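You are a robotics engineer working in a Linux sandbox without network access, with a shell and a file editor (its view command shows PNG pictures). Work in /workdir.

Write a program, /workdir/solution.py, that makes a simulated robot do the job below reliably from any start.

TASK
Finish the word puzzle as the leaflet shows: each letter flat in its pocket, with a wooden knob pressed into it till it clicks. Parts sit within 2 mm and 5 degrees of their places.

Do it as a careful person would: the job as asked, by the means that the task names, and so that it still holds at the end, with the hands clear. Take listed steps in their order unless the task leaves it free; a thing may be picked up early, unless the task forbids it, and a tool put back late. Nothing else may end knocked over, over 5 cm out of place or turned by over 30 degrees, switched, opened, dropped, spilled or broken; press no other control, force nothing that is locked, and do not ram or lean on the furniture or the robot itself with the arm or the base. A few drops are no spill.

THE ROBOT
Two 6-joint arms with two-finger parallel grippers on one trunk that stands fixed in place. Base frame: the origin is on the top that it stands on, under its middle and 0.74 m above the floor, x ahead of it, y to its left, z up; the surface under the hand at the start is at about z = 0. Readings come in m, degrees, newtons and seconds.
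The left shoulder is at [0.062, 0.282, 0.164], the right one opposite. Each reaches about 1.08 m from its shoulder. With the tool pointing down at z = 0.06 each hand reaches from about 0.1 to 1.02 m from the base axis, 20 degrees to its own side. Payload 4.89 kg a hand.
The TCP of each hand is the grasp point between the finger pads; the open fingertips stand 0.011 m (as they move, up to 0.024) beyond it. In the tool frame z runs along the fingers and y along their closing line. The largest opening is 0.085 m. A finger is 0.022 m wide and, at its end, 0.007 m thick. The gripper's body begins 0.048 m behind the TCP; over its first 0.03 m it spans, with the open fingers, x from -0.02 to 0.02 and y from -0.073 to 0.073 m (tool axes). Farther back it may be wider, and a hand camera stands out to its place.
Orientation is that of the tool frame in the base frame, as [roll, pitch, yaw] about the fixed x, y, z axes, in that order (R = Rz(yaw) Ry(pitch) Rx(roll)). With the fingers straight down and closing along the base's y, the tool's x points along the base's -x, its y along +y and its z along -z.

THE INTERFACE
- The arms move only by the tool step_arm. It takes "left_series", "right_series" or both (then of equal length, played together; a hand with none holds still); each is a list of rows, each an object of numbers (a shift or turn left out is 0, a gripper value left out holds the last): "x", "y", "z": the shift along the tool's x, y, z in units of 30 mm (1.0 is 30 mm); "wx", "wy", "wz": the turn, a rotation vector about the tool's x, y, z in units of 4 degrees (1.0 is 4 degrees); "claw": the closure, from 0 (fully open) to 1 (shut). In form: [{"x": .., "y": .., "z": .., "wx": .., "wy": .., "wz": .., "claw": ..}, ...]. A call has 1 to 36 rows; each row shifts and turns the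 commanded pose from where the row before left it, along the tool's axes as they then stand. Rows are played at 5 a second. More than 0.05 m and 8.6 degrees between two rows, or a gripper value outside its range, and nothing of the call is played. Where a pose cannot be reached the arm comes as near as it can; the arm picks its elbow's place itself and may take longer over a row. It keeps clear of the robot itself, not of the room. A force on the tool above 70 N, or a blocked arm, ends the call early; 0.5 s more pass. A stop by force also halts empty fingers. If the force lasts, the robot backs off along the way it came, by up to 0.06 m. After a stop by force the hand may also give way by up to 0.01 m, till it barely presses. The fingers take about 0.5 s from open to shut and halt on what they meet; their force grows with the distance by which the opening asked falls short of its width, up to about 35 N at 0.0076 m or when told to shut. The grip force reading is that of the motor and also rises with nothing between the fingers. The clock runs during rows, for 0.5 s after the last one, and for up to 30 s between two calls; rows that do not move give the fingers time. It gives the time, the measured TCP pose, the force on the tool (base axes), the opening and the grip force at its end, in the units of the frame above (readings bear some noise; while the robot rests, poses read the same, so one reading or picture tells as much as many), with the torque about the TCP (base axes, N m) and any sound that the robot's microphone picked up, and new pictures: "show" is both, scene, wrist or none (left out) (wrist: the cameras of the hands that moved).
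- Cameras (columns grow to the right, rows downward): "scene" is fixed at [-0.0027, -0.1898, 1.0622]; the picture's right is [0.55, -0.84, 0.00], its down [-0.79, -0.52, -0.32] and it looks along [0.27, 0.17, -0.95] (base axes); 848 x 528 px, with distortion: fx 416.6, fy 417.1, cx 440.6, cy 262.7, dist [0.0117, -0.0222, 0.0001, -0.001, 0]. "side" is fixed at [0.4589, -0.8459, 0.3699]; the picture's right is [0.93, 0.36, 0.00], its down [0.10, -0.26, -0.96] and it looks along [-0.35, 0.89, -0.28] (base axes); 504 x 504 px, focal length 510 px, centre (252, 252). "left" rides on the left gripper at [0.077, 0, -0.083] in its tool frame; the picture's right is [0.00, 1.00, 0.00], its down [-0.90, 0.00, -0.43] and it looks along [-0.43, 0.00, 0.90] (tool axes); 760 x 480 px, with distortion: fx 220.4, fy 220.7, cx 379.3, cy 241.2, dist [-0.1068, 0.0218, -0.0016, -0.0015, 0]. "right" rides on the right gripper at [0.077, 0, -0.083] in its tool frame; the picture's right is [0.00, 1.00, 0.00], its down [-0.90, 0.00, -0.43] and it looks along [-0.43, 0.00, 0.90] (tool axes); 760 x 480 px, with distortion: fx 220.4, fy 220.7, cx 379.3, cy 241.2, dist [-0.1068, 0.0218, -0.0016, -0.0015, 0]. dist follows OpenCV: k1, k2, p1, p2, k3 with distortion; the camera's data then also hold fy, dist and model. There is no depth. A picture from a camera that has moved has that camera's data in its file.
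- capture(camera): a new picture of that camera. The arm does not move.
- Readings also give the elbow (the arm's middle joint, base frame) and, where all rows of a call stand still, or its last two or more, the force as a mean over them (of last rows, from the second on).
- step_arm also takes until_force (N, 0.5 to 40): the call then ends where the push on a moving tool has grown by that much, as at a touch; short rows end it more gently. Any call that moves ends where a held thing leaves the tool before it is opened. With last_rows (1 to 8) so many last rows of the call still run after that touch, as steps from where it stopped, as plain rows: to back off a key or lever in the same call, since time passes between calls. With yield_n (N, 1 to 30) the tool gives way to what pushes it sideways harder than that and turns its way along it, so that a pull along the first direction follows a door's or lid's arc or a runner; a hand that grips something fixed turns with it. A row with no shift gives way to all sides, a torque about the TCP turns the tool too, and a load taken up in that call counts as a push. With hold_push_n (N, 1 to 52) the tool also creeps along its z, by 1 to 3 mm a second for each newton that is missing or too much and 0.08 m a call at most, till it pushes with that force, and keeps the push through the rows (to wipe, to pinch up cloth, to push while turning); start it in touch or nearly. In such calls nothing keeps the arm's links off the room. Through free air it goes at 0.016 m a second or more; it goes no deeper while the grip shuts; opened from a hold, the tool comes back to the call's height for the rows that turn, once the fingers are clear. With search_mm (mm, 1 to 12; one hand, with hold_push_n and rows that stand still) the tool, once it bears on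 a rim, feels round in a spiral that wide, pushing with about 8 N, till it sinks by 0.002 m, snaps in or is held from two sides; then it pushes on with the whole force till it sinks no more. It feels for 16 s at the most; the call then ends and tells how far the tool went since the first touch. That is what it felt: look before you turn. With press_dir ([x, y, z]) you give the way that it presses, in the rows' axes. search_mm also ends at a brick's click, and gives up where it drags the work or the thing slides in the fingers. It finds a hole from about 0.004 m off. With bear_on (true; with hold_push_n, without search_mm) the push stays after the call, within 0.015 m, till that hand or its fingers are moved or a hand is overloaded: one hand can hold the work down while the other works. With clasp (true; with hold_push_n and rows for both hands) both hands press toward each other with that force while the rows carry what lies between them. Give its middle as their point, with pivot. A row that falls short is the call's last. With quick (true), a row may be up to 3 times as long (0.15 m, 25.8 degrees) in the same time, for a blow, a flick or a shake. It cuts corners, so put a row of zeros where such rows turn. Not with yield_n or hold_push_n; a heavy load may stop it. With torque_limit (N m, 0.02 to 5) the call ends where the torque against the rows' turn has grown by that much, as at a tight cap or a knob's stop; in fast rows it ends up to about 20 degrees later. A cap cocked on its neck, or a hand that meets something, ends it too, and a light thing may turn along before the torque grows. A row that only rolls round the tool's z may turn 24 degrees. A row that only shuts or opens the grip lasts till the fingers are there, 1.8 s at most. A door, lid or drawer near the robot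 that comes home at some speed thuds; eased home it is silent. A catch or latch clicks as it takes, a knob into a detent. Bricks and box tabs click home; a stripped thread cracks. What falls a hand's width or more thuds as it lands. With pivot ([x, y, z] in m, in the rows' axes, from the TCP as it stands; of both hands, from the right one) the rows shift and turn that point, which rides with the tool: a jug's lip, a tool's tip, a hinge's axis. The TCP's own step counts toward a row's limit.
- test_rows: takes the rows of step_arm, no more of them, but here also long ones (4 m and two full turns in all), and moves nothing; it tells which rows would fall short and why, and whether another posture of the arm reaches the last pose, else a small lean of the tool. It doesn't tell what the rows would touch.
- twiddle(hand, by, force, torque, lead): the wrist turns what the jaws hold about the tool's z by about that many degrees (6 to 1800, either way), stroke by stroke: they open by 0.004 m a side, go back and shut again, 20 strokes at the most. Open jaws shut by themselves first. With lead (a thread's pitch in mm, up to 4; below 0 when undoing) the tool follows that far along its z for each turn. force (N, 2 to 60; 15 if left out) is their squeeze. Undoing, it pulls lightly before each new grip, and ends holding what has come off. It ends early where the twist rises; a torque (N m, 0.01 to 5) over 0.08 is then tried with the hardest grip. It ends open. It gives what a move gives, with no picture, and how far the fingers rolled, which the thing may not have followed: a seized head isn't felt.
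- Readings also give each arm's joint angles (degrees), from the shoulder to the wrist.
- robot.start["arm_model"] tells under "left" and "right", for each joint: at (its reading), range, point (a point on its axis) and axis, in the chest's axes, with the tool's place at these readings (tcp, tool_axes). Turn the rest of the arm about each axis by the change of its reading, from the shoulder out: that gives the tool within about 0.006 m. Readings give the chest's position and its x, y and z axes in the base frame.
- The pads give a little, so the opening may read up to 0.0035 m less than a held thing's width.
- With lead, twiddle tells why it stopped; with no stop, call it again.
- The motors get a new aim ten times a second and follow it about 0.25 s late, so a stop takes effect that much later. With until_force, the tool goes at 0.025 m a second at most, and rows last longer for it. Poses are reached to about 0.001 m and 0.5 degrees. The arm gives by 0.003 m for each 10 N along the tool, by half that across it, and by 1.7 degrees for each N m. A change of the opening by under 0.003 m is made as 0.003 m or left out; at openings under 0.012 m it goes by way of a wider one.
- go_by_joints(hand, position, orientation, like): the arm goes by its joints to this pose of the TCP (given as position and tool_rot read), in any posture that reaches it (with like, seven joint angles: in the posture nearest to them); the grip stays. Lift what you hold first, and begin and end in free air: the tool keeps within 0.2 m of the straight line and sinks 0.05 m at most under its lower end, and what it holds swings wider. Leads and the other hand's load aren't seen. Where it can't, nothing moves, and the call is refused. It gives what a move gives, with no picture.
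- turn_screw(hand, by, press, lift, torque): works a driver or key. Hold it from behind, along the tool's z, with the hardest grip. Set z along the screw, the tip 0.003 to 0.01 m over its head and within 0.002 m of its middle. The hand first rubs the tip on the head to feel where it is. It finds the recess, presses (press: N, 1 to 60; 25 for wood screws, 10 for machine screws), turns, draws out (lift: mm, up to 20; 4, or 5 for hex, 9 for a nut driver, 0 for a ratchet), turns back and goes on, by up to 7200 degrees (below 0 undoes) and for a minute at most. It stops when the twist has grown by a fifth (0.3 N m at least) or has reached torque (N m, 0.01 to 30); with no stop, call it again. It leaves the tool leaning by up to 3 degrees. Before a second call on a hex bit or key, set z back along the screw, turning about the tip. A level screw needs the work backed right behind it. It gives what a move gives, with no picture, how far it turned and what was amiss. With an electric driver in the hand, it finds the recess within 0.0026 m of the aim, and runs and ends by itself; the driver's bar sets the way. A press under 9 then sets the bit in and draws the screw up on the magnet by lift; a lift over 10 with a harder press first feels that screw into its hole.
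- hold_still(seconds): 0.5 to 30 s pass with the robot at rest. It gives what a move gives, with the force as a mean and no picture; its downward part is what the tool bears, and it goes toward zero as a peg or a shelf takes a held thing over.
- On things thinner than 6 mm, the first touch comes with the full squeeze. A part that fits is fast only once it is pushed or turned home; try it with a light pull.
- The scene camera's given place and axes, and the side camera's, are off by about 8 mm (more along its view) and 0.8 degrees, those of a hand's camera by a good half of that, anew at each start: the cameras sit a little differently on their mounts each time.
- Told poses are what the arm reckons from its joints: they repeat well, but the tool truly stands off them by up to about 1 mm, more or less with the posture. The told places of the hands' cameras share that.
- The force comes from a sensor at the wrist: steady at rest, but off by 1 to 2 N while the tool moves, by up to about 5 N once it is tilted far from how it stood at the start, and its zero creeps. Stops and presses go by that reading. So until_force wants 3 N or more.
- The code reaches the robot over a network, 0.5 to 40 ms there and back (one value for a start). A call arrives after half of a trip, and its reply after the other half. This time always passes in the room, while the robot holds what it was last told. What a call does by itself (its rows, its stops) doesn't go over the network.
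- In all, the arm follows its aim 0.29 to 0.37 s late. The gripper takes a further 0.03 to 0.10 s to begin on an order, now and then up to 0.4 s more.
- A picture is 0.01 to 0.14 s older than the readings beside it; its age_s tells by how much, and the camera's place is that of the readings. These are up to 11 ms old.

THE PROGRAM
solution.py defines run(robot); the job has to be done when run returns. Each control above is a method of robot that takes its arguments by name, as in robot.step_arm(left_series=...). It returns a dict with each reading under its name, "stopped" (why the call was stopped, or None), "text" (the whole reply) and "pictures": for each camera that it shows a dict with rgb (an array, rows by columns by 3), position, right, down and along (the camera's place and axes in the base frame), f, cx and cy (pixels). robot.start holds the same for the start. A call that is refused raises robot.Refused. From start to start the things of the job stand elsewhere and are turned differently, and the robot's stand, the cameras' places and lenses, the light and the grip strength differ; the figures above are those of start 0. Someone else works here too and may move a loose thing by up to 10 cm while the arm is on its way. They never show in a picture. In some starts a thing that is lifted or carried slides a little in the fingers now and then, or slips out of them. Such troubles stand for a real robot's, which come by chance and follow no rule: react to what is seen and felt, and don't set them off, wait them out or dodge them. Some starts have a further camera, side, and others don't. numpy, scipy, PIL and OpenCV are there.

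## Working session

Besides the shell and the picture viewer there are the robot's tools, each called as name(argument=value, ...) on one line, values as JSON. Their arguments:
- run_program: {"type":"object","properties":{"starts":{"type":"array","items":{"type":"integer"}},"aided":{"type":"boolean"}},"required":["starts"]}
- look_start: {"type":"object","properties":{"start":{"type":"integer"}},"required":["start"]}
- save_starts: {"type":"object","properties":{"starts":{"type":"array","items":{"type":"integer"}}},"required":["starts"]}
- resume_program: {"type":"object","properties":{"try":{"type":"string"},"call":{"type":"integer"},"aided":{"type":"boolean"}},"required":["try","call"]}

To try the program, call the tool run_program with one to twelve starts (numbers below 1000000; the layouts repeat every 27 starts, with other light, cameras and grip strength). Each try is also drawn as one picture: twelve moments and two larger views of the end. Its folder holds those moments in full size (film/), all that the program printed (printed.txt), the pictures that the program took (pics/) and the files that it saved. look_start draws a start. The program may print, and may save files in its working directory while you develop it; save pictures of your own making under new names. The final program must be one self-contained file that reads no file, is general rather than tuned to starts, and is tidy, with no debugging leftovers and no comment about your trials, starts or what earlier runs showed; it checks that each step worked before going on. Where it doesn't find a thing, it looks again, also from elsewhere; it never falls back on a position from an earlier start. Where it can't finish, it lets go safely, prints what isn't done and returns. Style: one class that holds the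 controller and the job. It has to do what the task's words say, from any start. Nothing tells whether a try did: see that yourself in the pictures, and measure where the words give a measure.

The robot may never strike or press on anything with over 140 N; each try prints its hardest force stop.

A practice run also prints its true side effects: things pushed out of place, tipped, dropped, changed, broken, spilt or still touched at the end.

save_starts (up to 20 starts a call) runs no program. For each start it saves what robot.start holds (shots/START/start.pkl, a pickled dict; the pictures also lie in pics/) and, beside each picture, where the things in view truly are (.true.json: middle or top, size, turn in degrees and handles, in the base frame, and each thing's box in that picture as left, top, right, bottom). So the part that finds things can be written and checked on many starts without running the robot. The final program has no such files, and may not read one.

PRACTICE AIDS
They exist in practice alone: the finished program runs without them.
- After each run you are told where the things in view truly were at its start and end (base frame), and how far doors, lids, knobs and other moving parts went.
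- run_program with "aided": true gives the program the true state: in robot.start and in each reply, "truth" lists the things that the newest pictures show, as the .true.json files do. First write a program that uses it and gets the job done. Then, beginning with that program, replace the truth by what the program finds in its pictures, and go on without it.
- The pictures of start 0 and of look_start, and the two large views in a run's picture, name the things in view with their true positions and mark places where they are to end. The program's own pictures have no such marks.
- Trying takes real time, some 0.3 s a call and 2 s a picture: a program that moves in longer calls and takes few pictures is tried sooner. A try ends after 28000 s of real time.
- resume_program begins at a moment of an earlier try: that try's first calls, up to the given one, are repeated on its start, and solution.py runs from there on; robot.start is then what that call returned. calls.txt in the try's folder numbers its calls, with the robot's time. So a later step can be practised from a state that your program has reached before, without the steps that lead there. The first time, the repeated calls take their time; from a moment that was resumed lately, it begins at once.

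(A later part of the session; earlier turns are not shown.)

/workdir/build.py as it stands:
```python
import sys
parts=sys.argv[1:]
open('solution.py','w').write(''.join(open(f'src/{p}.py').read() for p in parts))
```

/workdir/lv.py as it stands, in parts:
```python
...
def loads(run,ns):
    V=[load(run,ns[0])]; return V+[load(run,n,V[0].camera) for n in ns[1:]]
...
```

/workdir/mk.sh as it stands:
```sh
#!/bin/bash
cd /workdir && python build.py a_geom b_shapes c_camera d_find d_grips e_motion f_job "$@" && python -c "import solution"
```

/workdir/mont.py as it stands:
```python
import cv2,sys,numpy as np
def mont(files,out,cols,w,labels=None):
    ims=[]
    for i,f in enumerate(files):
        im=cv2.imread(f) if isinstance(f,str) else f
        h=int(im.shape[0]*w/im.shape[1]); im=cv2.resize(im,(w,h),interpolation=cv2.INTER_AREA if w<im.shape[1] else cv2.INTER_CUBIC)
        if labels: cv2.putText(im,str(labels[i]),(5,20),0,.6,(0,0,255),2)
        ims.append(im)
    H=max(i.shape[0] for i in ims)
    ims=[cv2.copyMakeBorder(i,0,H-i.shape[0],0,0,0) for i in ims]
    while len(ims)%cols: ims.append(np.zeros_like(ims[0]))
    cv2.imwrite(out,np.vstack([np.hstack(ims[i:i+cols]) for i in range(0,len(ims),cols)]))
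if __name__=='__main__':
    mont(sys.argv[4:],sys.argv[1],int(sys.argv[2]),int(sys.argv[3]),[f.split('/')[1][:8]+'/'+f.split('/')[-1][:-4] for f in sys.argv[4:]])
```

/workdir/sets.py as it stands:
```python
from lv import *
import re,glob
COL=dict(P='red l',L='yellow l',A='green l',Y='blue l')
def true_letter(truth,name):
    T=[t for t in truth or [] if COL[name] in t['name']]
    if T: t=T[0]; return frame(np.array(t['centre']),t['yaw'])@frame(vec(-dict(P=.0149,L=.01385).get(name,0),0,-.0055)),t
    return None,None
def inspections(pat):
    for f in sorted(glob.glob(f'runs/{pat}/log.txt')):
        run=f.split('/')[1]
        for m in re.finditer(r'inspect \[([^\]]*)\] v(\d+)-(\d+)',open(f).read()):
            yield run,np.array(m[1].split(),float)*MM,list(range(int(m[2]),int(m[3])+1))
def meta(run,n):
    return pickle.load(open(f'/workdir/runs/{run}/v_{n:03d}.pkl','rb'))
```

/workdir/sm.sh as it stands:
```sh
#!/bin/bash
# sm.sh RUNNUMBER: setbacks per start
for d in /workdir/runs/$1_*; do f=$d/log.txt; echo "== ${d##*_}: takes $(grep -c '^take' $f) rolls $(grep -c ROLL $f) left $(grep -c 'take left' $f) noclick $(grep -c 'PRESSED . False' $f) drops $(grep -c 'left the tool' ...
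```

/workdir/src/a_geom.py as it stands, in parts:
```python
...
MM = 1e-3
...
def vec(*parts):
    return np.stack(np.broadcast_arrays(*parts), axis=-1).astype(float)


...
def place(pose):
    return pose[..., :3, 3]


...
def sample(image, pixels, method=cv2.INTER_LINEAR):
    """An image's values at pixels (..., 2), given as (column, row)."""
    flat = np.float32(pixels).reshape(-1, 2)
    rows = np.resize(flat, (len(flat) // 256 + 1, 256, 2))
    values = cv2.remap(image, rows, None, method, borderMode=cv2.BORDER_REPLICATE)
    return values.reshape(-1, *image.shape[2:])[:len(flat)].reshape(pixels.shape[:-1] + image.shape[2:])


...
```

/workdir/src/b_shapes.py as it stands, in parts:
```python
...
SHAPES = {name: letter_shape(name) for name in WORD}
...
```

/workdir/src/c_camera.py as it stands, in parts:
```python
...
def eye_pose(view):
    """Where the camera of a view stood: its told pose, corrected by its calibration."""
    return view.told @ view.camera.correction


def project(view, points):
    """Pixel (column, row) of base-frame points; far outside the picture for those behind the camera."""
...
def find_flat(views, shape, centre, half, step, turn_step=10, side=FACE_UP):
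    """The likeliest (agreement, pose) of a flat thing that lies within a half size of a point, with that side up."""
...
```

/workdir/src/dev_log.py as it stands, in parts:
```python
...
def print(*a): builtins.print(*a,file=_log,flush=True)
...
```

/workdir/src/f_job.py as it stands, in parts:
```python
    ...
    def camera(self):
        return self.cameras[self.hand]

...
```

```bash
cd /workdir; cat u65.py | head -40; ./mk.sh; awk 'length>125' solution.py | head; python -m pyflakes solution.py 2>&1 | head; wc -l solution.py; grep -n "#" solution.py | cut -c1-150
```

```text
from sets import *
import sys
C=[]
for f in sorted(glob.glob('runs/0[2-4]*/log.txt')):
    run=f[5:-8]
    if run<'023': continue
    L=open(f).read().split('\n'); ins=None
    for i,l in enumerate(L):
        m=re.match(r'inspect \[([^\]]*)\] v(\d+)-(\d+)',l)
        if m: ins=m
        if l.startswith('press ') and ins:
            res=next(x for x in L[i+1:]+['Setback end'] if x.startswith(('PRESSED','Setback')))
            C.append((run,np.array(ins[1].split(),float)*MM,list(range(int(ins[2]),int(ins[3])+1)),l[6],res[:50])); ins=None
part_,of=int(sys.argv[1]),2
out=[]
for run,c,ns,name,res in C[part_::of]:
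    try: V=loads(run,ns); d=meta(run,ns[-1]+1) if False else V[0].d
    except Exception as e: continue
    w=WordPuzzle.__new__(WordPuzzle)
    for k in ('cameras','flats','knobs','fixed','furniture','hand'): setattr(w,k,d[k])
    w.cameras[w.hand]=V[0].camera
    w.follow_board(V)
    if name not in w.flats: continue
    fl=w.flats[name]; s,p=find_part(V,fl,w.camera.board,w.level_solids(fl)); fl.pose=p
    K=w.knob_views(V); s,p=fit_standing_knob(K,fl)
    ly=(0,None)
    if s<.85 or 'no knob' in res:
        F=[fit_knob(K,w.level_solids(),sp) for _,sp in knob_spots(K,w.level_solids(),c,.03,1.2*MM)[:3]]
        F=[f for f in F if dip_of(f[1])<45]
        if F: ly=best(F)
    out.append((run,ns[0],name,res,s,dip_of(p),ly[0],None if ly[1] is None else (place(ly[1])-hole_of(fl))*1e3))
pickle.dump(out,open(f'/tmp/st{part_}.pkl','wb'))
python3.13: No module named pyflakes
1808 solution.py
17:# ---------------------------------------------------------------- geometry (m, degrees; poses are 4 x 4)
161:# ---------------------------------------------------------------- the robot
173:# The camera mast's foot, plate and pole, and the arms' flared feet, as capsules: both ends and a radius.
180:# The robot's own limit for its elbow at the mast is known only roughly, so room to spare there counts for less.
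308:# ---------------------------------------------------------------- the puzzle's parts
330:# A letter that has fallen may lie face down, which shows only in a lopsided one. From this dip it tips over.
335:# A knob's origin is the middle of its head and its x points to the peg: (x, radius) of head, neck and peg.
507:# ---------------------------------------------------------------- pictures
509:# Log ratios red/green and green/blue against the table top; then where the likeness ramps up and down, as shares
510:# of that colour: from grey toward it, beyond it, and aside from it.
518:# Which of them are mostly lighter (1) or darker (-1) than what lies round them.
625:# ---------------------------------------------------------------- finding and fitting things
930:# ---------------------------------------------------------------- grips and plans
932:# Where the fingers take a letter: x and y of the middle between them, their closing direction, the width, a cost,
933:# and how far within the pads' edges the contact has to lie, which is most where a round end could be squeezed out.
942:# A lying knob is taken by head, neck or end to end: x, the closing direction against its axis, the width, a cost.
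1083:# ---------------------------------------------------------------- the job
1086:# How far the arm gives for each newton along the tool.
1090:# Where a peg feels for its hole, in turn; x is the hand camera's line of sight, along which it tells least.
1127:    # ------------------------------------------------------------ readings and plain moves
1187:    # ------------------------------------------------------------ keeping clear
1266:    # ------------------------------------------------------------ looking
1311:    # ------------------------------------------------------------ knowing what lies where
1430:    # ------------------------------------------------------------ planning
1474:    # ------------------------------------------------------------ handling
1667:    # ------------------------------------------------------------ the job
```

```bash
cd /workdir; cp -r src src_bak11; ./mk.sh dev_log; tail -3 solution.py
```

```text
    try: c.run()
    except Exception: print(traceback.format_exc()); builtins.print('CRASH',traceback.format_exc()[-300:])
    builtins.print('done',''.join(c.fixed),'t',c.readings['time_s'],'pics',c.n,'cpu %.0f'%(time.process_time()-t))
```

run_program(starts=[172,182,183,184,185,186,187,188,189,190,191,192])

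```text
start 172: the program ran to its end; ended at 657 s after 414 calls; force stops 0; side effects: none; picture: runs/051_start172/film.png
truly, at the start (base frame, m): red letter middle [0.118, 0.076, 0.006], turned -67.0 degrees; yellow letter middle [0.287, 0.556, 0.006], turned -98.0 degrees; green letter middle [0.479, 0.334, 0.006], turned 79.0 degrees; blue letter middle [0.44, 0.001, 0.006], turned 174.0 degrees; wooden knob middle [0.316, 0.035, 0.006], turned -129.0 degrees; wooden knob middle [0.424, 0.17, 0.006], turned 77.0 degrees; wooden knob middle [0.172, 0.412, 0.006], turned 144.0 degrees; wooden knob middle [0.385, 0.446, 0.006], turned 171.0 degrees; white supply box middle [0.35, 0.71, 0.028], turned -87.0 degrees; knob block middle [0.385, 0.21, 0.009], turned -90.0 degrees; leaflet middle [0.662, 0.285, 0.133], turned -89.0 degrees; puzzle board middle [0.265, 0.21, 0.006], turned -90.0 degrees; brown supply box middle [0.62, 0.73, 0.05], turned -85.0 degrees; brown supply box middle [0.36, -0.29, 0.028], turned -94.0 degrees
truly, at the end (base frame, m): red letter middle [0.264, 0.309, 0.011], turned -90.0 degrees; yellow letter middle [0.265, 0.246, 0.011], turned -90.0 degrees; green letter middle [0.265, 0.178, 0.011], turned -90.0 degrees; blue letter middle [0.265, 0.114, 0.011], turned -90.0 degrees; wooden knob middle [0.257, 0.26, 0.024], turned -135.0 degrees; wooden knob middle [0.258, 0.323, 0.024], turned -58.0 degrees; wooden knob middle [0.279, 0.178, 0.024], turned 135.0 degrees; wooden knob middle [0.265, 0.114, 0.024], turned 96.0 degrees; puzzle board middle [0.266, 0.21, 0.006], turned -90.0 degrees; knob block middle [0.385, 0.21, 0.009], turned -90.0 degrees
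done PLAY t 656.5 pics 86 cpu 59

start 182: the program ran to its end; ended at 629 s after 422 calls; force stops 0; side effects: none; picture: runs/051_start182/film.png
truly, at the start (base frame, m): red letter middle [0.425, -0.033, 0.006], turned 99.0 degrees; yellow letter middle [0.054, 0.281, 0.006], turned -3.0 degrees; green letter middle [0.298, 0.308, 0.006], turned -164.0 degrees; blue letter middle [0.215, -0.204, 0.006], turned 102.0 degrees; wooden knob middle [0.148, 0.213, 0.006], turned 121.0 degrees; wooden knob middle [0.166, -0.126, 0.006], turned 74.0 degrees; wooden knob middle [0.093, 0.083, 0.007], turned -158.0 degrees; wooden knob middle [0.373, -0.16, 0.006], turned -72.0 degrees; leaflet middle [0.597, 0.048, 0.133], turned -93.0 degrees; brown supply box middle [0.57, 0.58, 0.05], turned -85.0 degrees; knob block middle [0.335, 0.06, 0.009], turned -90.0 degrees; white supply box middle [0.3, 0.56, 0.028], turned -87.0 degrees; puzzle board middle [0.215, 0.06, 0.006], turned -90.0 degrees
truly, at the end (base frame, m): red letter middle [0.215, 0.159, 0.011], turned -90.0 degrees; yellow letter middle [0.215, 0.096, 0.011], turned -91.0 degrees; green letter middle [0.216, 0.029, 0.011], turned -90.0 degrees; blue letter middle [0.214, -0.035, 0.011], turned -90.0 degrees; wooden knob middle [0.209, 0.173, 0.024], turned -15.0 degrees; wooden knob middle [0.23, 0.029, 0.024], turned -60.0 degrees; wooden knob middle [0.207, 0.11, 0.024], turned 107.0 degrees; wooden knob middle [0.214, -0.035, 0.024], turned -150.0 degrees; puzzle board middle [0.215, 0.06, 0.006], turned -90.0 degrees; knob block middle [0.335, 0.06, 0.009], turned -90.0 degrees; leaflet middle [0.597, 0.048, 0.133], turned -93.0 degrees
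done PLAY t 628.6 pics 87 cpu 61

start 183: the program ran to its end; ended at 1019 s after 640 calls; force stops 0; side effects: none; picture: runs/051_start183/film.png
truly, at the start (base frame, m): red letter middle [0.111, -0.14, 0.006], turned -153.0 degrees; yellow letter middle [0.198, 0.352, 0.006], turned 1.0 degrees; green letter middle [0.276, 0.343, 0.006], turned 158.0 degrees; blue letter middle [0.256, -0.114, 0.006], turned -1.0 degrees; wooden knob middle [0.168, 0.136, 0.006], turned 72.0 degrees; wooden knob middle [0.238, 0.156, 0.014], turned -54.0 degrees; wooden knob middle [0.195, 0.042, 0.006], turned -133.0 degrees; wooden knob middle [0.404, 0.244, 0.006], turned 159.0 degrees; white supply box middle [0.35, 0.61, 0.028], turned -87.0 degrees; brown supply box middle [0.62, 0.63, 0.05], turned -85.0 degrees; leaflet middle [0.606, 0.16, 0.133], turned -75.0 degrees; puzzle board middle [0.265, 0.11, 0.006], turned -90.0 degrees; knob block middle [0.371, 0.216, 0.009], turned -98.0 degrees
truly, at the end (base frame, m): red letter middle [0.266, 0.209, 0.011], turned -90.0 degrees; yellow letter middle [0.266, 0.145, 0.011], turned -90.0 degrees; green letter middle [0.266, 0.08, 0.011], turned -89.0 degrees; blue letter middle [0.266, 0.015, 0.011], turned -89.0 degrees; wooden knob middle [0.26, 0.224, 0.024], turned -105.0 degrees; wooden knob middle [0.258, 0.159, 0.024], turned 30.0 degrees; wooden knob middle [0.266, 0.015, 0.024], turned -104.0 degrees; wooden knob middle [0.28, 0.08, 0.024], turned 90.0 degrees; puzzle board middle [0.266, 0.111, 0.006], turned -90.0 degrees; knob block middle [0.371, 0.216, 0.009], turned -98.0 degrees; leaflet middle [0.606, 0.16, 0.133], turned -75.0 degrees
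done PLAY t 1019.3 pics 135 cpu 105

start 184: the program ran to its end; ended at 666 s after 424 calls; force stops 0; side effects: none; picture: runs/051_start184/film.png
truly, at the start (base frame, m): red letter middle [0.103, -0.091, 0.006], turned -41.0 degrees; yellow letter middle [0.271, 0.337, 0.006], turned -142.0 degrees; green letter middle [0.341, 0.189, 0.006], turned 171.0 degrees; blue letter middle [0.353, -0.238, 0.006], turned -169.0 degrees; wooden knob middle [0.103, -0.081, 0.017], turned -115.0 degrees; wooden knob middle [0.391, 0.087, 0.006], turned -73.0 degrees; wooden knob middle [0.281, -0.203, 0.006], turned -25.0 degrees; wooden knob middle [0.191, 0.238, 0.006], turned 73.0 degrees; leaflet middle [0.538, 0.16, 0.133], turned -89.0 degrees; white supply box middle [0.56, -0.47, 0.05], turned -92.0 degrees; knob block middle [0.353, 0.01, 0.009], turned -85.0 degrees; brown supply box middle [0.31, -0.44, 0.028], turned -94.0 degrees; puzzle board middle [0.215, 0.06, 0.006], turned -90.0 degrees
truly, at the end (base frame, m): red letter middle [0.216, 0.159, 0.011], turned -90.0 degrees; yellow letter middle [0.215, 0.096, 0.011], turned -89.0 degrees; green letter middle [0.215, 0.029, 0.011], turned -90.0 degrees; blue letter middle [0.215, -0.035, 0.011], turned -90.0 degrees; wooden knob middle [0.21, 0.174, 0.024], turned -84.0 degrees; wooden knob middle [0.229, 0.029, 0.024], turned 120.0 degrees; wooden knob middle [0.215, -0.035, 0.024], turned 30.0 degrees; wooden knob middle [0.207, 0.11, 0.024], turned 15.0 degrees; puzzle board middle [0.215, 0.06, 0.006], turned -90.0 degrees; knob block middle [0.353, 0.01, 0.009], turned -85.0 degrees; leaflet middle [0.538, 0.16, 0.133], turned -89.0 degrees
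done PLAY t 665.5 pics 92 cpu 66

start 185: the program ran to its end; ended at 740 s after 488 calls; force stops 0; side effects: none; picture: runs/051_start185/film.png
truly, at the start (base frame, m): red letter middle [0.137, -0.282, 0.006], turned -124.0 degrees; yellow letter middle [0.078, 0.244, 0.006], turned -48.0 degrees; green letter middle [0.261, 0.348, 0.006], turned -42.0 degrees; blue letter middle [0.306, -0.164, 0.006], turned -137.0 degrees; wooden knob middle [0.402, 0.256, 0.006], turned 19.0 degrees; wooden knob middle [0.069, 0.219, 0.017], turned -143.0 degrees; wooden knob middle [0.413, 0.199, 0.006], turned -37.0 degrees; wooden knob middle [0.18, -0.099, 0.006], turned -31.0 degrees; leaflet middle [0.586, 0.107, 0.133], turned -90.0 degrees; brown supply box middle [0.57, 0.58, 0.05], turned -85.0 degrees; knob block middle [0.335, 0.06, 0.009], turned -90.0 degrees; white supply box middle [0.3, 0.56, 0.028], turned -87.0 degrees; puzzle board middle [0.215, 0.06, 0.006], turned -90.0 degrees
truly, at the end (base frame, m): red letter middle [0.216, 0.159, 0.011], turned -91.0 degrees; yellow letter middle [0.214, 0.096, 0.011], turned -90.0 degrees; green letter middle [0.215, 0.029, 0.011], turned -91.0 degrees; blue letter middle [0.214, -0.036, 0.011], turned -90.0 degrees; wooden knob middle [0.214, -0.036, 0.024], turned 61.0 degrees; wooden knob middle [0.206, 0.11, 0.024], turned 134.0 degrees; wooden knob middle [0.229, 0.029, 0.024], turned 89.0 degrees; wooden knob middle [0.21, 0.174, 0.024], turned -121.0 degrees; puzzle board middle [0.215, 0.061, 0.006], turned -90.0 degrees; knob block middle [0.335, 0.06, 0.009], turned -90.0 degrees; leaflet middle [0.586, 0.107, 0.133], turned -90.0 degrees
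done PLAY t 739.6 pics 105 cpu 69

start 186: the program ran to its end; ended at 880 s after 567 calls; force stops 0; side effects: none; picture: runs/051_start186/film.png
truly, at the start (base frame, m): red letter middle [0.043, -0.109, 0.006], turned -1.0 degrees; yellow letter middle [-0.007, 0.164, 0.006], turned 91.0 degrees; green letter middle [0.329, 0.213, 0.006], turned -31.0 degrees; blue letter middle [0.262, -0.147, 0.006], turned -81.0 degrees; wooden knob middle [0.118, -0.131, 0.006], turned -37.0 degrees; wooden knob middle [0.22, 0.216, 0.006], turned 68.0 degrees; wooden knob middle [0.156, 0.259, 0.006], turned 30.0 degrees; wooden knob middle [0.097, 0.144, 0.006], turned -157.0 degrees; leaflet middle [0.55, 0.09, 0.133], turned -94.0 degrees; brown supply box middle [0.52, 0.58, 0.05], turned -85.0 degrees; knob block middle [0.285, 0.06, 0.009], turned -90.0 degrees; white supply box middle [0.25, 0.56, 0.028], turned -87.0 degrees; puzzle board middle [0.165, 0.06, 0.006], turned -90.0 degrees
truly, at the end (base frame, m): red letter middle [0.165, 0.158, 0.011], turned -91.0 degrees; yellow letter middle [0.166, 0.096, 0.011], turned -90.0 degrees; green letter middle [0.166, 0.027, 0.011], turned -90.0 degrees; blue letter middle [0.165, -0.035, 0.011], turned -90.0 degrees; wooden knob middle [0.165, -0.035, 0.024], turned -164.0 degrees; wooden knob middle [0.16, 0.173, 0.024], turned 75.0 degrees; wooden knob middle [0.18, 0.027, 0.024], turned 45.0 degrees; wooden knob middle [0.157, 0.11, 0.024], turned -105.0 degrees; knob block middle [0.285, 0.06, 0.009], turned -90.0 degrees; puzzle board middle [0.165, 0.06, 0.006], turned -90.0 degrees; leaflet middle [0.55, 0.09, 0.133], turned -94.0 degrees
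done PLAY t 879.9 pics 127 cpu 101

start 187: the program ran to its end; ended at 733 s after 471 calls; force stops 0; side effects: none; picture: runs/051_start187/film.png
truly, at the start (base frame, m): red letter middle [0.066, -0.163, 0.006], turned 154.0 degrees; yellow letter middle [0.116, 0.262, 0.006], turned 23.0 degrees; green letter middle [0.203, 0.362, 0.006], turned -122.0 degrees; blue letter middle [0.316, -0.108, 0.006], turned 51.0 degrees; wooden knob middle [0.469, -0.022, 0.006], turned -127.0 degrees; wooden knob middle [0.153, 0.119, 0.006], turned 159.0 degrees; wooden knob middle [0.195, 0.016, 0.006], turned -71.0 degrees; wooden knob middle [0.374, 0.301, 0.006], turned -39.0 degrees; brown supply box middle [0.62, 0.63, 0.05], turned -85.0 degrees; leaflet middle [0.632, 0.138, 0.133], turned -91.0 degrees; white supply box middle [0.35, 0.61, 0.028], turned -87.0 degrees; knob block middle [0.385, 0.11, 0.009], turned -90.0 degrees; white supply box middle [0.61, -0.42, 0.05], turned -92.0 degrees
truly, at the end (base frame, m): red letter middle [0.265, 0.208, 0.011], turned -91.0 degrees; yellow letter middle [0.265, 0.145, 0.011], turned -90.0 degrees; green letter middle [0.266, 0.078, 0.011], turned -90.0 degrees; blue letter middle [0.266, 0.015, 0.011], turned -90.0 degrees; wooden knob middle [0.266, 0.015, 0.024], turned 16.0 degrees; wooden knob middle [0.259, 0.223, 0.024], turned -90.0 degrees; wooden knob middle [0.28, 0.078, 0.024], turned -74.0 degrees; wooden knob middle [0.257, 0.159, 0.024], turned 46.0 degrees; puzzle board middle [0.265, 0.11, 0.006], turned -90.0 degrees; knob block middle [0.385, 0.11, 0.009], turned -90.0 degrees; leaflet middle [0.632, 0.138, 0.133], turned -91.0 degrees
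done PLAY t 733.4 pics 102 cpu 67

start 188: the program ran to its end; ended at 652 s after 417 calls; force stops 0; side effects: none; picture: runs/051_start188/film.png
truly, at the start (base frame, m): red letter middle [0.261, -0.213, 0.006], turned -66.0 degrees; yellow letter middle [0.254, 0.283, 0.006], turned 95.0 degrees; green letter middle [0.249, 0.385, 0.006], turned -125.0 degrees; blue letter middle [0.418, -0.093, 0.006], turned -17.0 degrees; wooden knob middle [0.396, -0.221, 0.006], turned -14.0 degrees; wooden knob middle [0.119, 0.287, 0.006], turned 74.0 degrees; wooden knob middle [0.376, 0.202, 0.006], turned 146.0 degrees; wooden knob middle [0.281, -0.034, 0.014], turned -6.0 degrees; leaflet middle [0.584, 0.007, 0.133], turned -90.0 degrees; brown supply box middle [0.57, 0.58, 0.05], turned -85.0 degrees; knob block middle [0.335, 0.06, 0.009], turned -90.0 degrees
truly, at the end (base frame, m): red letter middle [0.215, 0.159, 0.011], turned -89.0 degrees; yellow letter middle [0.216, 0.096, 0.011], turned -91.0 degrees; green letter middle [0.216, 0.029, 0.011], turned -90.0 degrees; blue letter middle [0.215, -0.036, 0.011], turned -90.0 degrees; wooden knob middle [0.215, -0.035, 0.024], turned 0.0 degrees; wooden knob middle [0.209, 0.174, 0.024], turned 150.0 degrees; wooden knob middle [0.208, 0.11, 0.024], turned 75.0 degrees; wooden knob middle [0.229, 0.029, 0.024], turned -58.0 degrees; puzzle board middle [0.215, 0.061, 0.006], turned -90.0 degrees; knob block middle [0.335, 0.06, 0.009], turned -90.0 degrees; leaflet middle [0.584, 0.007, 0.133], turned -90.0 degrees
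done PLAY t 651.8 pics 88 cpu 58

start 189: the program ran to its end; ended at 669 s after 451 calls; force stops 0; side effects: none; picture: runs/051_start189/film.png
truly, at the start (base frame, m): red letter middle [0.056, -0.127, 0.006], turned 134.0 degrees; yellow letter middle [0.122, 0.298, 0.006], turned 174.0 degrees; green letter middle [0.353, 0.335, 0.006], turned -172.0 degrees; blue letter middle [0.395, -0.107, 0.006], turned -153.0 degrees; wooden knob middle [0.253, 0.038, 0.017], turned 72.0 degrees; wooden knob middle [0.11, 0.151, 0.006], turned 54.0 degrees; wooden knob middle [0.325, -0.259, 0.006], turned -73.0 degrees; wooden knob middle [0.193, 0.104, 0.013], turned -26.0 degrees; leaflet middle [0.564, 0.132, 0.133], turned -87.0 degrees; white supply box middle [0.56, -0.47, 0.05], turned -92.0 degrees; knob block middle [0.335, 0.06, 0.009], turned -90.0 degrees; brown supply box middle [0.31, -0.44, 0.028], turned -94.0 degrees
truly, at the end (base frame, m): red letter middle [0.216, 0.158, 0.011], turned -91.0 degrees; yellow letter middle [0.216, 0.095, 0.011], turned -90.0 degrees; green letter middle [0.216, 0.028, 0.011], turned -89.0 degrees; blue letter middle [0.216, -0.036, 0.011], turned -90.0 degrees; wooden knob middle [0.208, 0.109, 0.024], turned -105.0 degrees; wooden knob middle [0.23, 0.028, 0.024], turned -164.0 degrees; wooden knob middle [0.216, -0.036, 0.024], turned 30.0 degrees; wooden knob middle [0.21, 0.173, 0.024], turned -19.0 degrees; puzzle board middle [0.216, 0.06, 0.006], turned -90.0 degrees; knob block middle [0.335, 0.06, 0.009], turned -90.0 degrees; leaflet middle [0.564, 0.132, 0.133], turned -87.0 degrees
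done PLAY t 668.7 pics 94 cpu 63

start 190: the program ran to its end; ended at 725 s after 471 calls; force stops 0; side effects: none; picture: runs/051_start190/film.png
truly, at the start (base frame, m): red letter middle [0.113, -0.002, 0.006], turned 92.0 degrees; yellow letter middle [0.456, 0.186, 0.006], turned 177.0 degrees; green letter middle [0.445, 0.444, 0.006], turned 171.0 degrees; blue letter middle [0.342, -0.01, 0.006], turned -152.0 degrees; wooden knob middle [0.23, 0.002, 0.006], turned -126.0 degrees; wooden knob middle [0.154, 0.325, 0.006], turned -108.0 degrees; wooden knob middle [0.243, 0.166, 0.016], turned -32.0 degrees; wooden knob middle [0.271, 0.448, 0.006], turned -148.0 degrees; leaflet middle [0.629, 0.234, 0.133], turned -98.0 degrees; white supply box middle [0.35, 0.71, 0.028], turned -87.0 degrees; knob block middle [0.385, 0.21, 0.009], turned -90.0 degrees; brown supply box middle [0.62, 0.73, 0.05], turned -85.0 degrees; puzzle board middle [0.265, 0.21, 0.006], turned -90.0 degrees
truly, at the end (base frame, m): red letter middle [0.265, 0.309, 0.011], turned -90.0 degrees; yellow letter middle [0.264, 0.246, 0.011], turned -90.0 degrees; green letter middle [0.265, 0.179, 0.011], turned -90.0 degrees; blue letter middle [0.264, 0.114, 0.011], turned -90.0 degrees; wooden knob middle [0.259, 0.323, 0.024], turned -77.0 degrees; wooden knob middle [0.279, 0.179, 0.024], turned -75.0 degrees; wooden knob middle [0.256, 0.26, 0.024], turned -165.0 degrees; wooden knob middle [0.264, 0.114, 0.024], turned 15.0 degrees; puzzle board middle [0.264, 0.21, 0.006], turned -90.0 degrees; knob block middle [0.385, 0.21, 0.009], turned -90.0 degrees; leaflet middle [0.629, 0.234, 0.133], turned -98.0 degrees
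done PLAY t 725.1 pics 107 cpu 70

start 191: the program ran to its end; ended at 621 s after 397 calls; force stops 0; side effects: none; picture: runs/051_start191/film.png
truly, at the start (base frame, m): red letter middle [0.046, -0.095, 0.006], turned -77.0 degrees; yellow letter middle [0.083, 0.203, 0.006], turned 25.0 degrees; green letter middle [0.287, 0.325, 0.006], turned 72.0 degrees; blue letter middle [0.378, -0.126, 0.006], turned -7.0 degrees; wooden knob middle [0.103, -0.118, 0.006], turned -122.0 degrees; wooden knob middle [0.365, 0.214, 0.006], turned -136.0 degrees; wooden knob middle [0.399, 0.043, 0.006], turned -82.0 degrees; wooden knob middle [0.399, 0.141, 0.006], turned -26.0 degrees; brown supply box middle [0.57, 0.58, 0.05], turned -85.0 degrees; leaflet middle [0.572, 0.09, 0.133], turned -83.0 degrees; knob block middle [0.335, 0.06, 0.009], turned -90.0 degrees; white supply box middle [0.3, 0.56, 0.028], turned -87.0 degrees; white supply box middle [0.56, -0.47, 0.05], turned -92.0 degrees; puzzle board middle [0.215, 0.06, 0.006], turned -90.0 degrees
truly, at the end (base frame, m): red letter middle [0.216, 0.159, 0.011], turned -90.0 degrees; yellow letter middle [0.215, 0.096, 0.011], turned -90.0 degrees; green letter middle [0.215, 0.029, 0.011], turned -89.0 degrees; blue letter middle [0.216, -0.034, 0.011], turned -90.0 degrees; wooden knob middle [0.21, 0.174, 0.024], turned -104.0 degrees; wooden knob middle [0.207, 0.11, 0.024], turned 30.0 degrees; wooden knob middle [0.216, -0.034, 0.024], turned 0.0 degrees; wooden knob middle [0.229, 0.029, 0.024], turned 105.0 degrees; puzzle board middle [0.215, 0.061, 0.006], turned -90.0 degrees; knob block middle [0.335, 0.06, 0.009], turned -90.0 degrees
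done PLAY t 620.9 pics 82 cpu 56

start 192: the program ran to its end; ended at 767 s after 514 calls; force stops 0; side effects: none; picture: runs/051_start192/film.png
truly, at the start (base frame, m): red letter middle [0.257, -0.151, 0.006], turned -160.0 degrees; yellow letter middle [0.08, 0.091, 0.006], turned 55.0 degrees; green letter middle [0.277, 0.281, 0.006], turned 115.0 degrees; blue letter middle [0.363, -0.173, 0.006], turned 82.0 degrees; wooden knob middle [0.405, 0.19, 0.006], turned 147.0 degrees; wooden knob middle [0.166, -0.187, 0.006], turned -50.0 degrees; wooden knob middle [0.408, 0.036, 0.006], turned 40.0 degrees; wooden knob middle [0.331, 0.214, 0.006], turned -31.0 degrees; brown supply box middle [0.57, 0.58, 0.05], turned -85.0 degrees; leaflet middle [0.58, 0.007, 0.133], turned -95.0 degrees; white supply box middle [0.3, 0.56, 0.028], turned -87.0 degrees; knob block middle [0.375, 0.063, 0.009], turned -85.0 degrees; white supply box middle [0.56, -0.47, 0.05], turned -92.0 degrees
truly, at the end (base frame, m): red letter middle [0.215, 0.158, 0.011], turned -92.0 degrees; yellow letter middle [0.215, 0.095, 0.011], turned -91.0 degrees; green letter middle [0.215, 0.028, 0.011], turned -91.0 degrees; blue letter middle [0.214, -0.036, 0.011], turned -90.0 degrees; wooden knob middle [0.214, -0.036, 0.024], turned 60.0 degrees; wooden knob middle [0.207, 0.109, 0.024], turned -75.0 degrees; wooden knob middle [0.209, 0.173, 0.024], turned 151.0 degrees; wooden knob middle [0.229, 0.028, 0.024], turned 15.0 degrees; puzzle board middle [0.215, 0.06, 0.006], turned -90.0 degrees; knob block middle [0.375, 0.063, 0.009], turned -85.0 degrees; leaflet middle [0.58, 0.007, 0.133], turned -95.0 degrees
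done PLAY t 767.0 pics 125 cpu 62
```

```bash
cd /workdir; ./sm.sh 051; grep -h PRESSED runs/051_*/log.txt | awk '{print $3}' | sort | uniq -c
```

```text
== start172: takes 10 rolls 0 left 0 noclick 0 drops 0 scans 1 tf 0 pecks 8 lay 4
      1  L: the fingers came down on something.
== start182: takes 10 rolls 0 left 0 noclick 0 drops 0 scans 1 tf 0 pecks 8 lay 5
== start183: takes 19 rolls 2 left 0 noclick 0 drops 5 scans 1 tf 1 pecks 11 lay 4
      1  P: a part has slipped out.
      5  P: the grip is not the one planned.
== start184: takes 11 rolls 0 left 0 noclick 0 drops 1 scans 1 tf 0 pecks 8 lay 6
      1  Y: a part has slipped out.
== start185: takes 14 rolls 0 left 0 noclick 0 drops 3 scans 1 tf 2 pecks 6 lay 5
      2  P: a part has slipped out.
      1  Y: a part has slipped out.
== start186: takes 17 rolls 0 left 0 noclick 0 drops 2 scans 1 tf 2 pecks 13 lay 4
      1  P: a part is not where it was.
      1  P: a part has slipped out.
      1  A: a part has slipped out.
== start187: takes 14 rolls 0 left 0 noclick 0 drops 0 scans 1 tf 0 pecks 8 lay 4
      3  A: the fingers came down on something.
== start188: takes 10 rolls 0 left 0 noclick 0 drops 0 scans 1 tf 0 pecks 8 lay 6
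== start189: takes 11 rolls 0 left 0 noclick 0 drops 0 scans 1 tf 0 pecks 10 lay 5
      1  L: the grip is not the one planned.
== start190: takes 13 rolls 0 left 0 noclick 0 drops 0 scans 1 tf 0 pecks 8 lay 4
      1  L: the grip is not the one planned.
== start191: takes 9 rolls 0 left 0 noclick 0 drops 0 scans 1 tf 0 pecks 11 lay 4
== start192: takes 11 rolls 0 left 0 noclick 0 drops 0 scans 5 tf 0 pecks 10 lay 4
     48 True
```

```bash
cd /workdir; grep -n "take \|Setback\|holds\|ROLL\|SHOVE\|inspect\|knob(" runs/051_start183/log.txt | cut -c1-170 | head -60; echo; grep -n -B6 "came down" runs/051_start187/log.txt | cut -c1-170
```

```text
3:inspect [238.3 153.9  12.7] v11-13 t62.6
4:    knob(172.3,130.3,7.6 y139.4 d9.0)  
5:    knob(232.3,162.7,18.2 y-56.9 d28.8)  
6:take right knob(232.3,162.7,18.2 y-56.9 d28.8) az123 lean0 w15.0 open27.0 cost0.8 v14
8:    holds w15.1 [-0.1 -0.   0.5  0.1 -0.2  0.1]
12:inspect [ 114.7 -140.4    5.5] v15-17 t101.7
14:take right P(122.6,-133.7,-0.0 y-152.6 d0.0 r-0.0) az-63 lean0 w45.3 open57.3 cost0.4 v18
16:    holds w45.1 [ 0.   0.2 -0.1 -0.1  0.   0. ]
19:Setback at the P: a part has slipped out.
20:inspect [230.7  93.   40. ] v19-21 t130.5
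21:    knob(172.7,130.3,7.5 y138.4 d8.8)  
22:inspect [194.3  43.9   7. ] v22-24 t138.1
24:take right P(189.0,56.5,11.5 y-117.9 d17.6 r9.5) az-121 lean-15 w49.2 open61.2 cost6.7 v25
27:Setback at the P: the grip is not the one planned.
28:inspect [184.4  45.5  14.1] v26-28 t160.9
30:take right P(183.8,62.2,9.8 y-117.4 d14.7 r17.7) az-27 lean0 w45.3 open57.3 cost1.0 v29
33:Setback at the P: the grip is not the one planned.
34:inspect [179.6  51.4  13.3] v30-32 t185.8
36:take right P(179.6,56.4,8.2 y-116.7 d11.9 r15.0) az153 lean0 w45.3 open57.3 cost0.4 v33
39:Setback at the P: the grip is not the one planned.
40:inspect [175.8  46.8  12.1] v34-36 t214.0
42:take right P(176.3,51.3,5.9 y-117.8 d9.9 r11.8) az-28 lean15 w45.3 open57.3 cost7.1 v37
44:Setback at the P: the grip is not the one planned.
46:inspect [173.3  42.4  10.1] v38-40 t241.1
48:    knob(200.9,52.1,6.9 y-105.3 d-81.3)  
49:take right knob(200.9,52.1,6.9 y-105.3 d-81.3) az-150 lean52 w12.0 open24.0 cost7.0 v41
51:Setback at the P: the grip is not the one planned.
52:inspect [200.6  50.1  14.8] v42-44 t268.9
54:    knob(203.6,41.6,18.4 y109.8 d44.6)  
55:take right P(172.3,44.1,4.6 y-118.3 d7.8 r9.3) az-28 lean-15 w45.3 open57.3 cost4.3 v45
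57:    holds w46.0 [-0.   0.4  0.3  0.3  0.1 -0.1]
61:inspect [ 381.  -120.     8.2] v46-48 t302.3
63:take right P(386.6,-113.2,-0.0 y-149.7 d0.0 r0.0) az120 lean0 w45.3 open57.3 cost0.4 v49
65:    holds w45.1 [ 0.   0.4 -0.1 -0.   0.   0.3]
71:inspect [266.1 213.2  11.7] v51-53 t338.4
73:inspect [166.8 135.6   6.3] v54-56 t345.1
75:    knob(172.9,130.3,7.9 y138.2 d6.7)  
76:take right knob(172.9,130.3,7.9 y138.2 d6.7) az138 lean52 w15.0 open22.0 cost5.0 v57
78:    holds w14.4 [ 0.4 -0.  -0.5 -0.2 -0.  -0.2]
79: <look 0.85> <look 0.91>    in hand v58 w14.4 [-0.6 -0.9 -0.  -0.   0.3 -1.9] knob(256.7,223.1,89.8 y178.5 d88.2) 
88:inspect [265.8 213.1  10.5] v59-61 t395.7
90:    knob(256.4,222.9,33.9 y131.4 d85.0)  
100:inspect [189.2 343.1   5.5] v62-64 t427.9
103:take right L(182.8,351.4,-0.0 y0.4 d0.0 r0.0) az0 lean0 w15.5 open27.5 cost3.8 v65
105:    holds w15.6 [ 0.1 -0.  -1.  -0.3  0.   0. ]
112:inspect [257.3 152.5  12.2] v67-69 t467.2
114:inspect [409.7  29.9   7.3] v70-72 t475.4
116:    knob(409.9,38.8,8.1 y-59.9 d6.8)  
117:take right knob(409.9,38.8,8.1 y-59.9 d6.8) az-60 lean45 w15.0 open27.0 cost4.3 v73
119:    holds w14.4 [ 0.2  0.  -0.  -0.2  0.   0.2]
120: <look 0.95> <look 0.93>    in hand v74 w14.4 [ 0.3 -0.4  0.  -0.  -0.1 -0.2] knob(255.7,159.1,88.8 y-37.7 d89.6) 
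130:inspect [256.9 152.8  10.5] v75-77 t523.0
132:    knob(254.1,159.2,36.3 y-28.7 d85.1)  
144:inspect [201.7  47.   12.7] v78-80 t561.2
146:    knob(199.2,52.7,6.9 y-76.0 d7.6)  
147:inspect [275.6 347.2   5.5] v81-83 t568.5
150:    knob(199.2,52.7,6.9 y-76.0 d7.6)  
151:take right A(274.2,343.3,-0.0 y158.0 d0.0 r0.0) az-135 lean0 w53.9 open65.9 cost0.4 v84
153:    holds w54.0 [-0.1 -0.2 -0.   0.   0.1  0.4]
159:inspect [260.6  78.6  11.3] v86-88 t603.4

92-    L(264.0,160.1,5.0 y-90.5 d0.0 r0.0) seated 
93-    A(202.4,362.8,-0.0 y-122.4 d0.0 r0.0)  
94-take right A(202.4,362.8,-0.0 y-122.4 d0.0 r0.0) az35 lean0 w69.2 open81.2 cost4.1 v50
95- <come 0.92>    ASTRAY [  0.7  -0.1 -19.6  -0.4   0.2   0. ] [  69.8   51.9   59.5  111.3   90.4 -145. ]
96-    ASTRAY [  0.7  -0.1 -19.7  -0.4   0.2   0. ] [  69.8   51.9   59.5  111.3   90.4 -145. ]
97-    lower short 19.7 take
98:Setback at the A: the fingers came down on something.
99-inspect [198.8 365.8   5.5] v51-53 t366.4
100-    A(202.6,363.1,-0.0 y-122.4 d0.0 r0.0)  
101-take right A(202.6,363.1,-0.0 y-122.4 d0.0 r0.0) az35 lean0 w69.2 open81.2 cost8.1 v54
102- <come 0.91>    ASTRAY [  0.1   0.4 -19.    0.1  -0.1   0.1] [  69.6   51.7   59.9  111.6   89.8 -145.1]
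103-    ASTRAY [  0.1   0.3 -19.1   0.1  -0.1   0.1] [  69.6   51.7   59.9  111.6   89.8 -145.1]
104-    lower short 19.1 take
105:Setback at the A: the fingers came down on something.
106-inspect [198.8 365.8   5.5] v55-57 t383.2
107-    A(202.5,362.9,-0.0 y-122.3 d-0.0 r0.0)  
108-take right A(202.5,362.9,-0.0 y-122.3 d-0.0 r0.0) az35 lean0 w69.2 open81.2 cost13.1 v58
109- <come 0.92>    ASTRAY [  0.2  -0.3 -18.    0.   -0.4   0.3] [  69.6   52.    59.4  111.1   89.7 -145. ]
110-    ASTRAY [  0.2  -0.3 -18.1   0.   -0.4   0.3] [  69.6   52.    59.4  111.1   89.7 -145. ]
111-    lower short 18.1 take
112:Setback at the A: the fingers came down on something.
```

```bash
cd /workdir; grep -n "scan\|inspect\|PRESSED" runs/051_start192/log.txt | cut -c1-330 | head -50
```

```text
2:scan 11 P(269.0,-146.9,0.0 y-160.3 d0.0 r0.0) L(74.6,78.4,0.0 y56.0 d-0.0 r0.0) A(276.6,278.9,0.0 y115.0 d-0.0 r-0.0) Y(361.3,-174.0,0.0 y81.8 d0.0 r-0.0) block(374.7,61.7,-0.0 y-85.4 d-0.0 r-0.0) k[407.2  31.3   8.8]0.48 k[ 163.2 -188.7    7. ]0.48 k[327.2 209.3   7. ]0.47 k[405.2 187.3   7. ]0.46 furn [58.8  1.2 11.2] [29.8 
3:inspect [ 260.7 -152.6    5.5] v11-13 t59.4
13:inspect [216.8 162.9  11.4] v16-18 t92.5
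15:inspect [407.2  31.3   8.8] v19-21 t100.1
24:inspect [409.9 269.1   6.8] v23-25 t128.6
38:inspect [216.3 162.5  10.5] v28-30 t180.4
53:PRESSED P True 207.9
54:inspect [83.9 79.7  5.5] v31-33 t213.2
56:scan 8 P(214.2,171.8,5.0 y-91.5 d-0.0 r0.0) A(276.6,278.9,0.0 y115.0 d-0.0 r-0.0) Y(361.5,-174.1,0.0 y82.0 d-0.0 r-0.0) block(374.6,62.6,-0.0 y-85.5 d-0.0 r-0.0) k[ 163.2 -188.7    7. ]0.48 k[327.2 209.3   7. ]0.47 k[405.2 187.3   7. ]0.46 furn [58.8  1.2 11.2] [29.8 55.9  2.8] [ 31.4 -44.1   2.8] [ 40.2 -66.1   2.8] [ 55.8 -
57:scan 8 P(214.2,171.8,5.0 y-91.5 d-0.0 r0.0) A(276.6,278.9,0.0 y115.0 d-0.0 r-0.0) Y(361.5,-174.1,0.0 y82.0 d-0.0 r-0.0) block(374.6,62.6,-0.0 y-85.5 d-0.0 r-0.0) k[ 163.2 -188.7    7. ]0.48 k[327.2 209.3   7. ]0.47 k[405.2 187.3   7. ]0.46 furn [58.8  1.2 11.2] [29.8 55.9  2.8] [ 31.4 -44.1   2.8] [ 40.2 -66.1   2.8] [ 55.8 -
58:scan 8 P(214.2,171.8,5.0 y-91.5 d-0.0 r0.0) A(276.6,278.9,0.0 y115.0 d-0.0 r-0.0) Y(361.5,-174.1,0.0 y82.0 d-0.0 r-0.0) block(374.6,62.6,-0.0 y-85.5 d-0.0 r-0.0) k[ 163.2 -188.7    7. ]0.48 k[327.2 209.3   7. ]0.47 k[405.2 187.3   7. ]0.46 furn [58.8  1.2 11.2] [29.8 55.9  2.8] [ 31.4 -44.1   2.8] [ 40.2 -66.1   2.8] [ 55.8 -
59:scan 8 P(214.2,171.8,5.0 y-91.5 d-0.0 r0.0) A(276.6,278.9,0.0 y115.0 d-0.0 r-0.0) Y(361.5,-174.1,0.0 y82.0 d-0.0 r-0.0) block(374.6,62.6,-0.0 y-85.5 d-0.0 r-0.0) L(-9.0,125.9,0.0 y61.9 d0.0 r0.0) k[ 163.2 -188.7    7. ]0.48 k[327.2 209.3   7. ]0.47 k[405.2 187.3   7. ]0.46 furn [58.8  1.2 11.2] [29.8 55.9  2.8] [ 31.4 -44.1  
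60:inspect [  0.1 128.2   5.5] v66-68 t326.1
71:inspect [207.9 101.5  11.5] v71-73 t363.1
73:inspect [ 163.2 -188.7    7. ] v74-76 t370.0
82:inspect [ 229.5 -180.1    6.3] v78-80 t397.5
97:inspect [206.9 101.8  10.5] v83-85 t445.0
110:PRESSED L True 467.2
111:inspect [280.5 280.8   5.5] v86-88 t473.0
123:inspect [210.1  27.9  11. ] v91-93 t512.2
125:inspect [328.9 212.6   7.1] v94-96 t519.9
146:inspect [209.6  27.1  10.5] v99-101 t575.3
158:PRESSED A True 598.2
159:inspect [ 356.4 -173.4    5.5] v102-104 t604.0
171:inspect [219.5 -37.   11.5] v107-109 t640.1
173:inspect [405.2 187.3   7. ] v110-112 t649.6
182:inspect [380.6 239.9   6.9] v114-116 t685.0
197:inspect [218.4 -37.   10.5] v119-121 t733.8
210:PRESSED Y True 761.2
```

```bash
cd /workdir; cat > u68.py <<'E'
from sets import *
run='051_start192'
p=vec(.0,.128,.011)
for s in range(4):
    ns=list(range(34+8*s,42+8*s)); V=loads(run,ns)
    print([f"{float(sample(v.open,project(v,p[None,None]))[0,0]):.1f}" for v in V], [tuple((place(eye_pose(v))*100).round().astype(int).tolist()) for v in V])
    b=V[0].camera.board
    sc,pose=find_flat(V,SHAPES['L'],place(b)+[.03,0,0],(.34,.52),3*MM,6); print('  ',sc,place(pose))
E
python u68.py; python lv.py 051_start192 34 35 36 37 42 43 44 45
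```

```text
['1.0', '1.0', '1.0', '0.0', '1.0', '1.0', '1.0', '0.0'] [(9, -15, 29), (12, -1, 29), (9, 24, 29), (25, 46, 29), (37, -17, 29), (42, -3, 29), (34, 30, 29), (35, 40, 29)]
   0.0 [0.24 0.06 0.  ]
['0.0', '1.0', '1.0', '0.0', '1.0', '1.0', '1.0', '0.0'] [(10, -12, 29), (8, 9, 29), (10, 30, 29), (22, 47, 29), (39, -22, 29), (41, -1, 29), (36, 26, 29), (34, 46, 29)]
   0.0 [0.24 0.06 0.  ]
['0.0', '1.0', '1.0', '0.0', '1.0', '1.0', '1.0', '0.0'] [(7, -22, 29), (13, -1, 29), (9, 20, 29), (26, 44, 29), (33, -15, 29), (38, 6, 29), (43, 25, 29), (38, 47, 29)]
   0.0 [0.24 0.06 0.  ]
['0.0', '1.0', '1.0', '1.0', '1.0', '1.0', '1.0', '0.0'] [(2, -21, 29), (13, 1, 29), (10, 22, 29), (0, 42, 29), (42, -17, 29), (34, -1, 29), (39, 25, 29), (35, 44, 29)]
   0.2847109226232497 [-0.01  0.13  0.  ]
```

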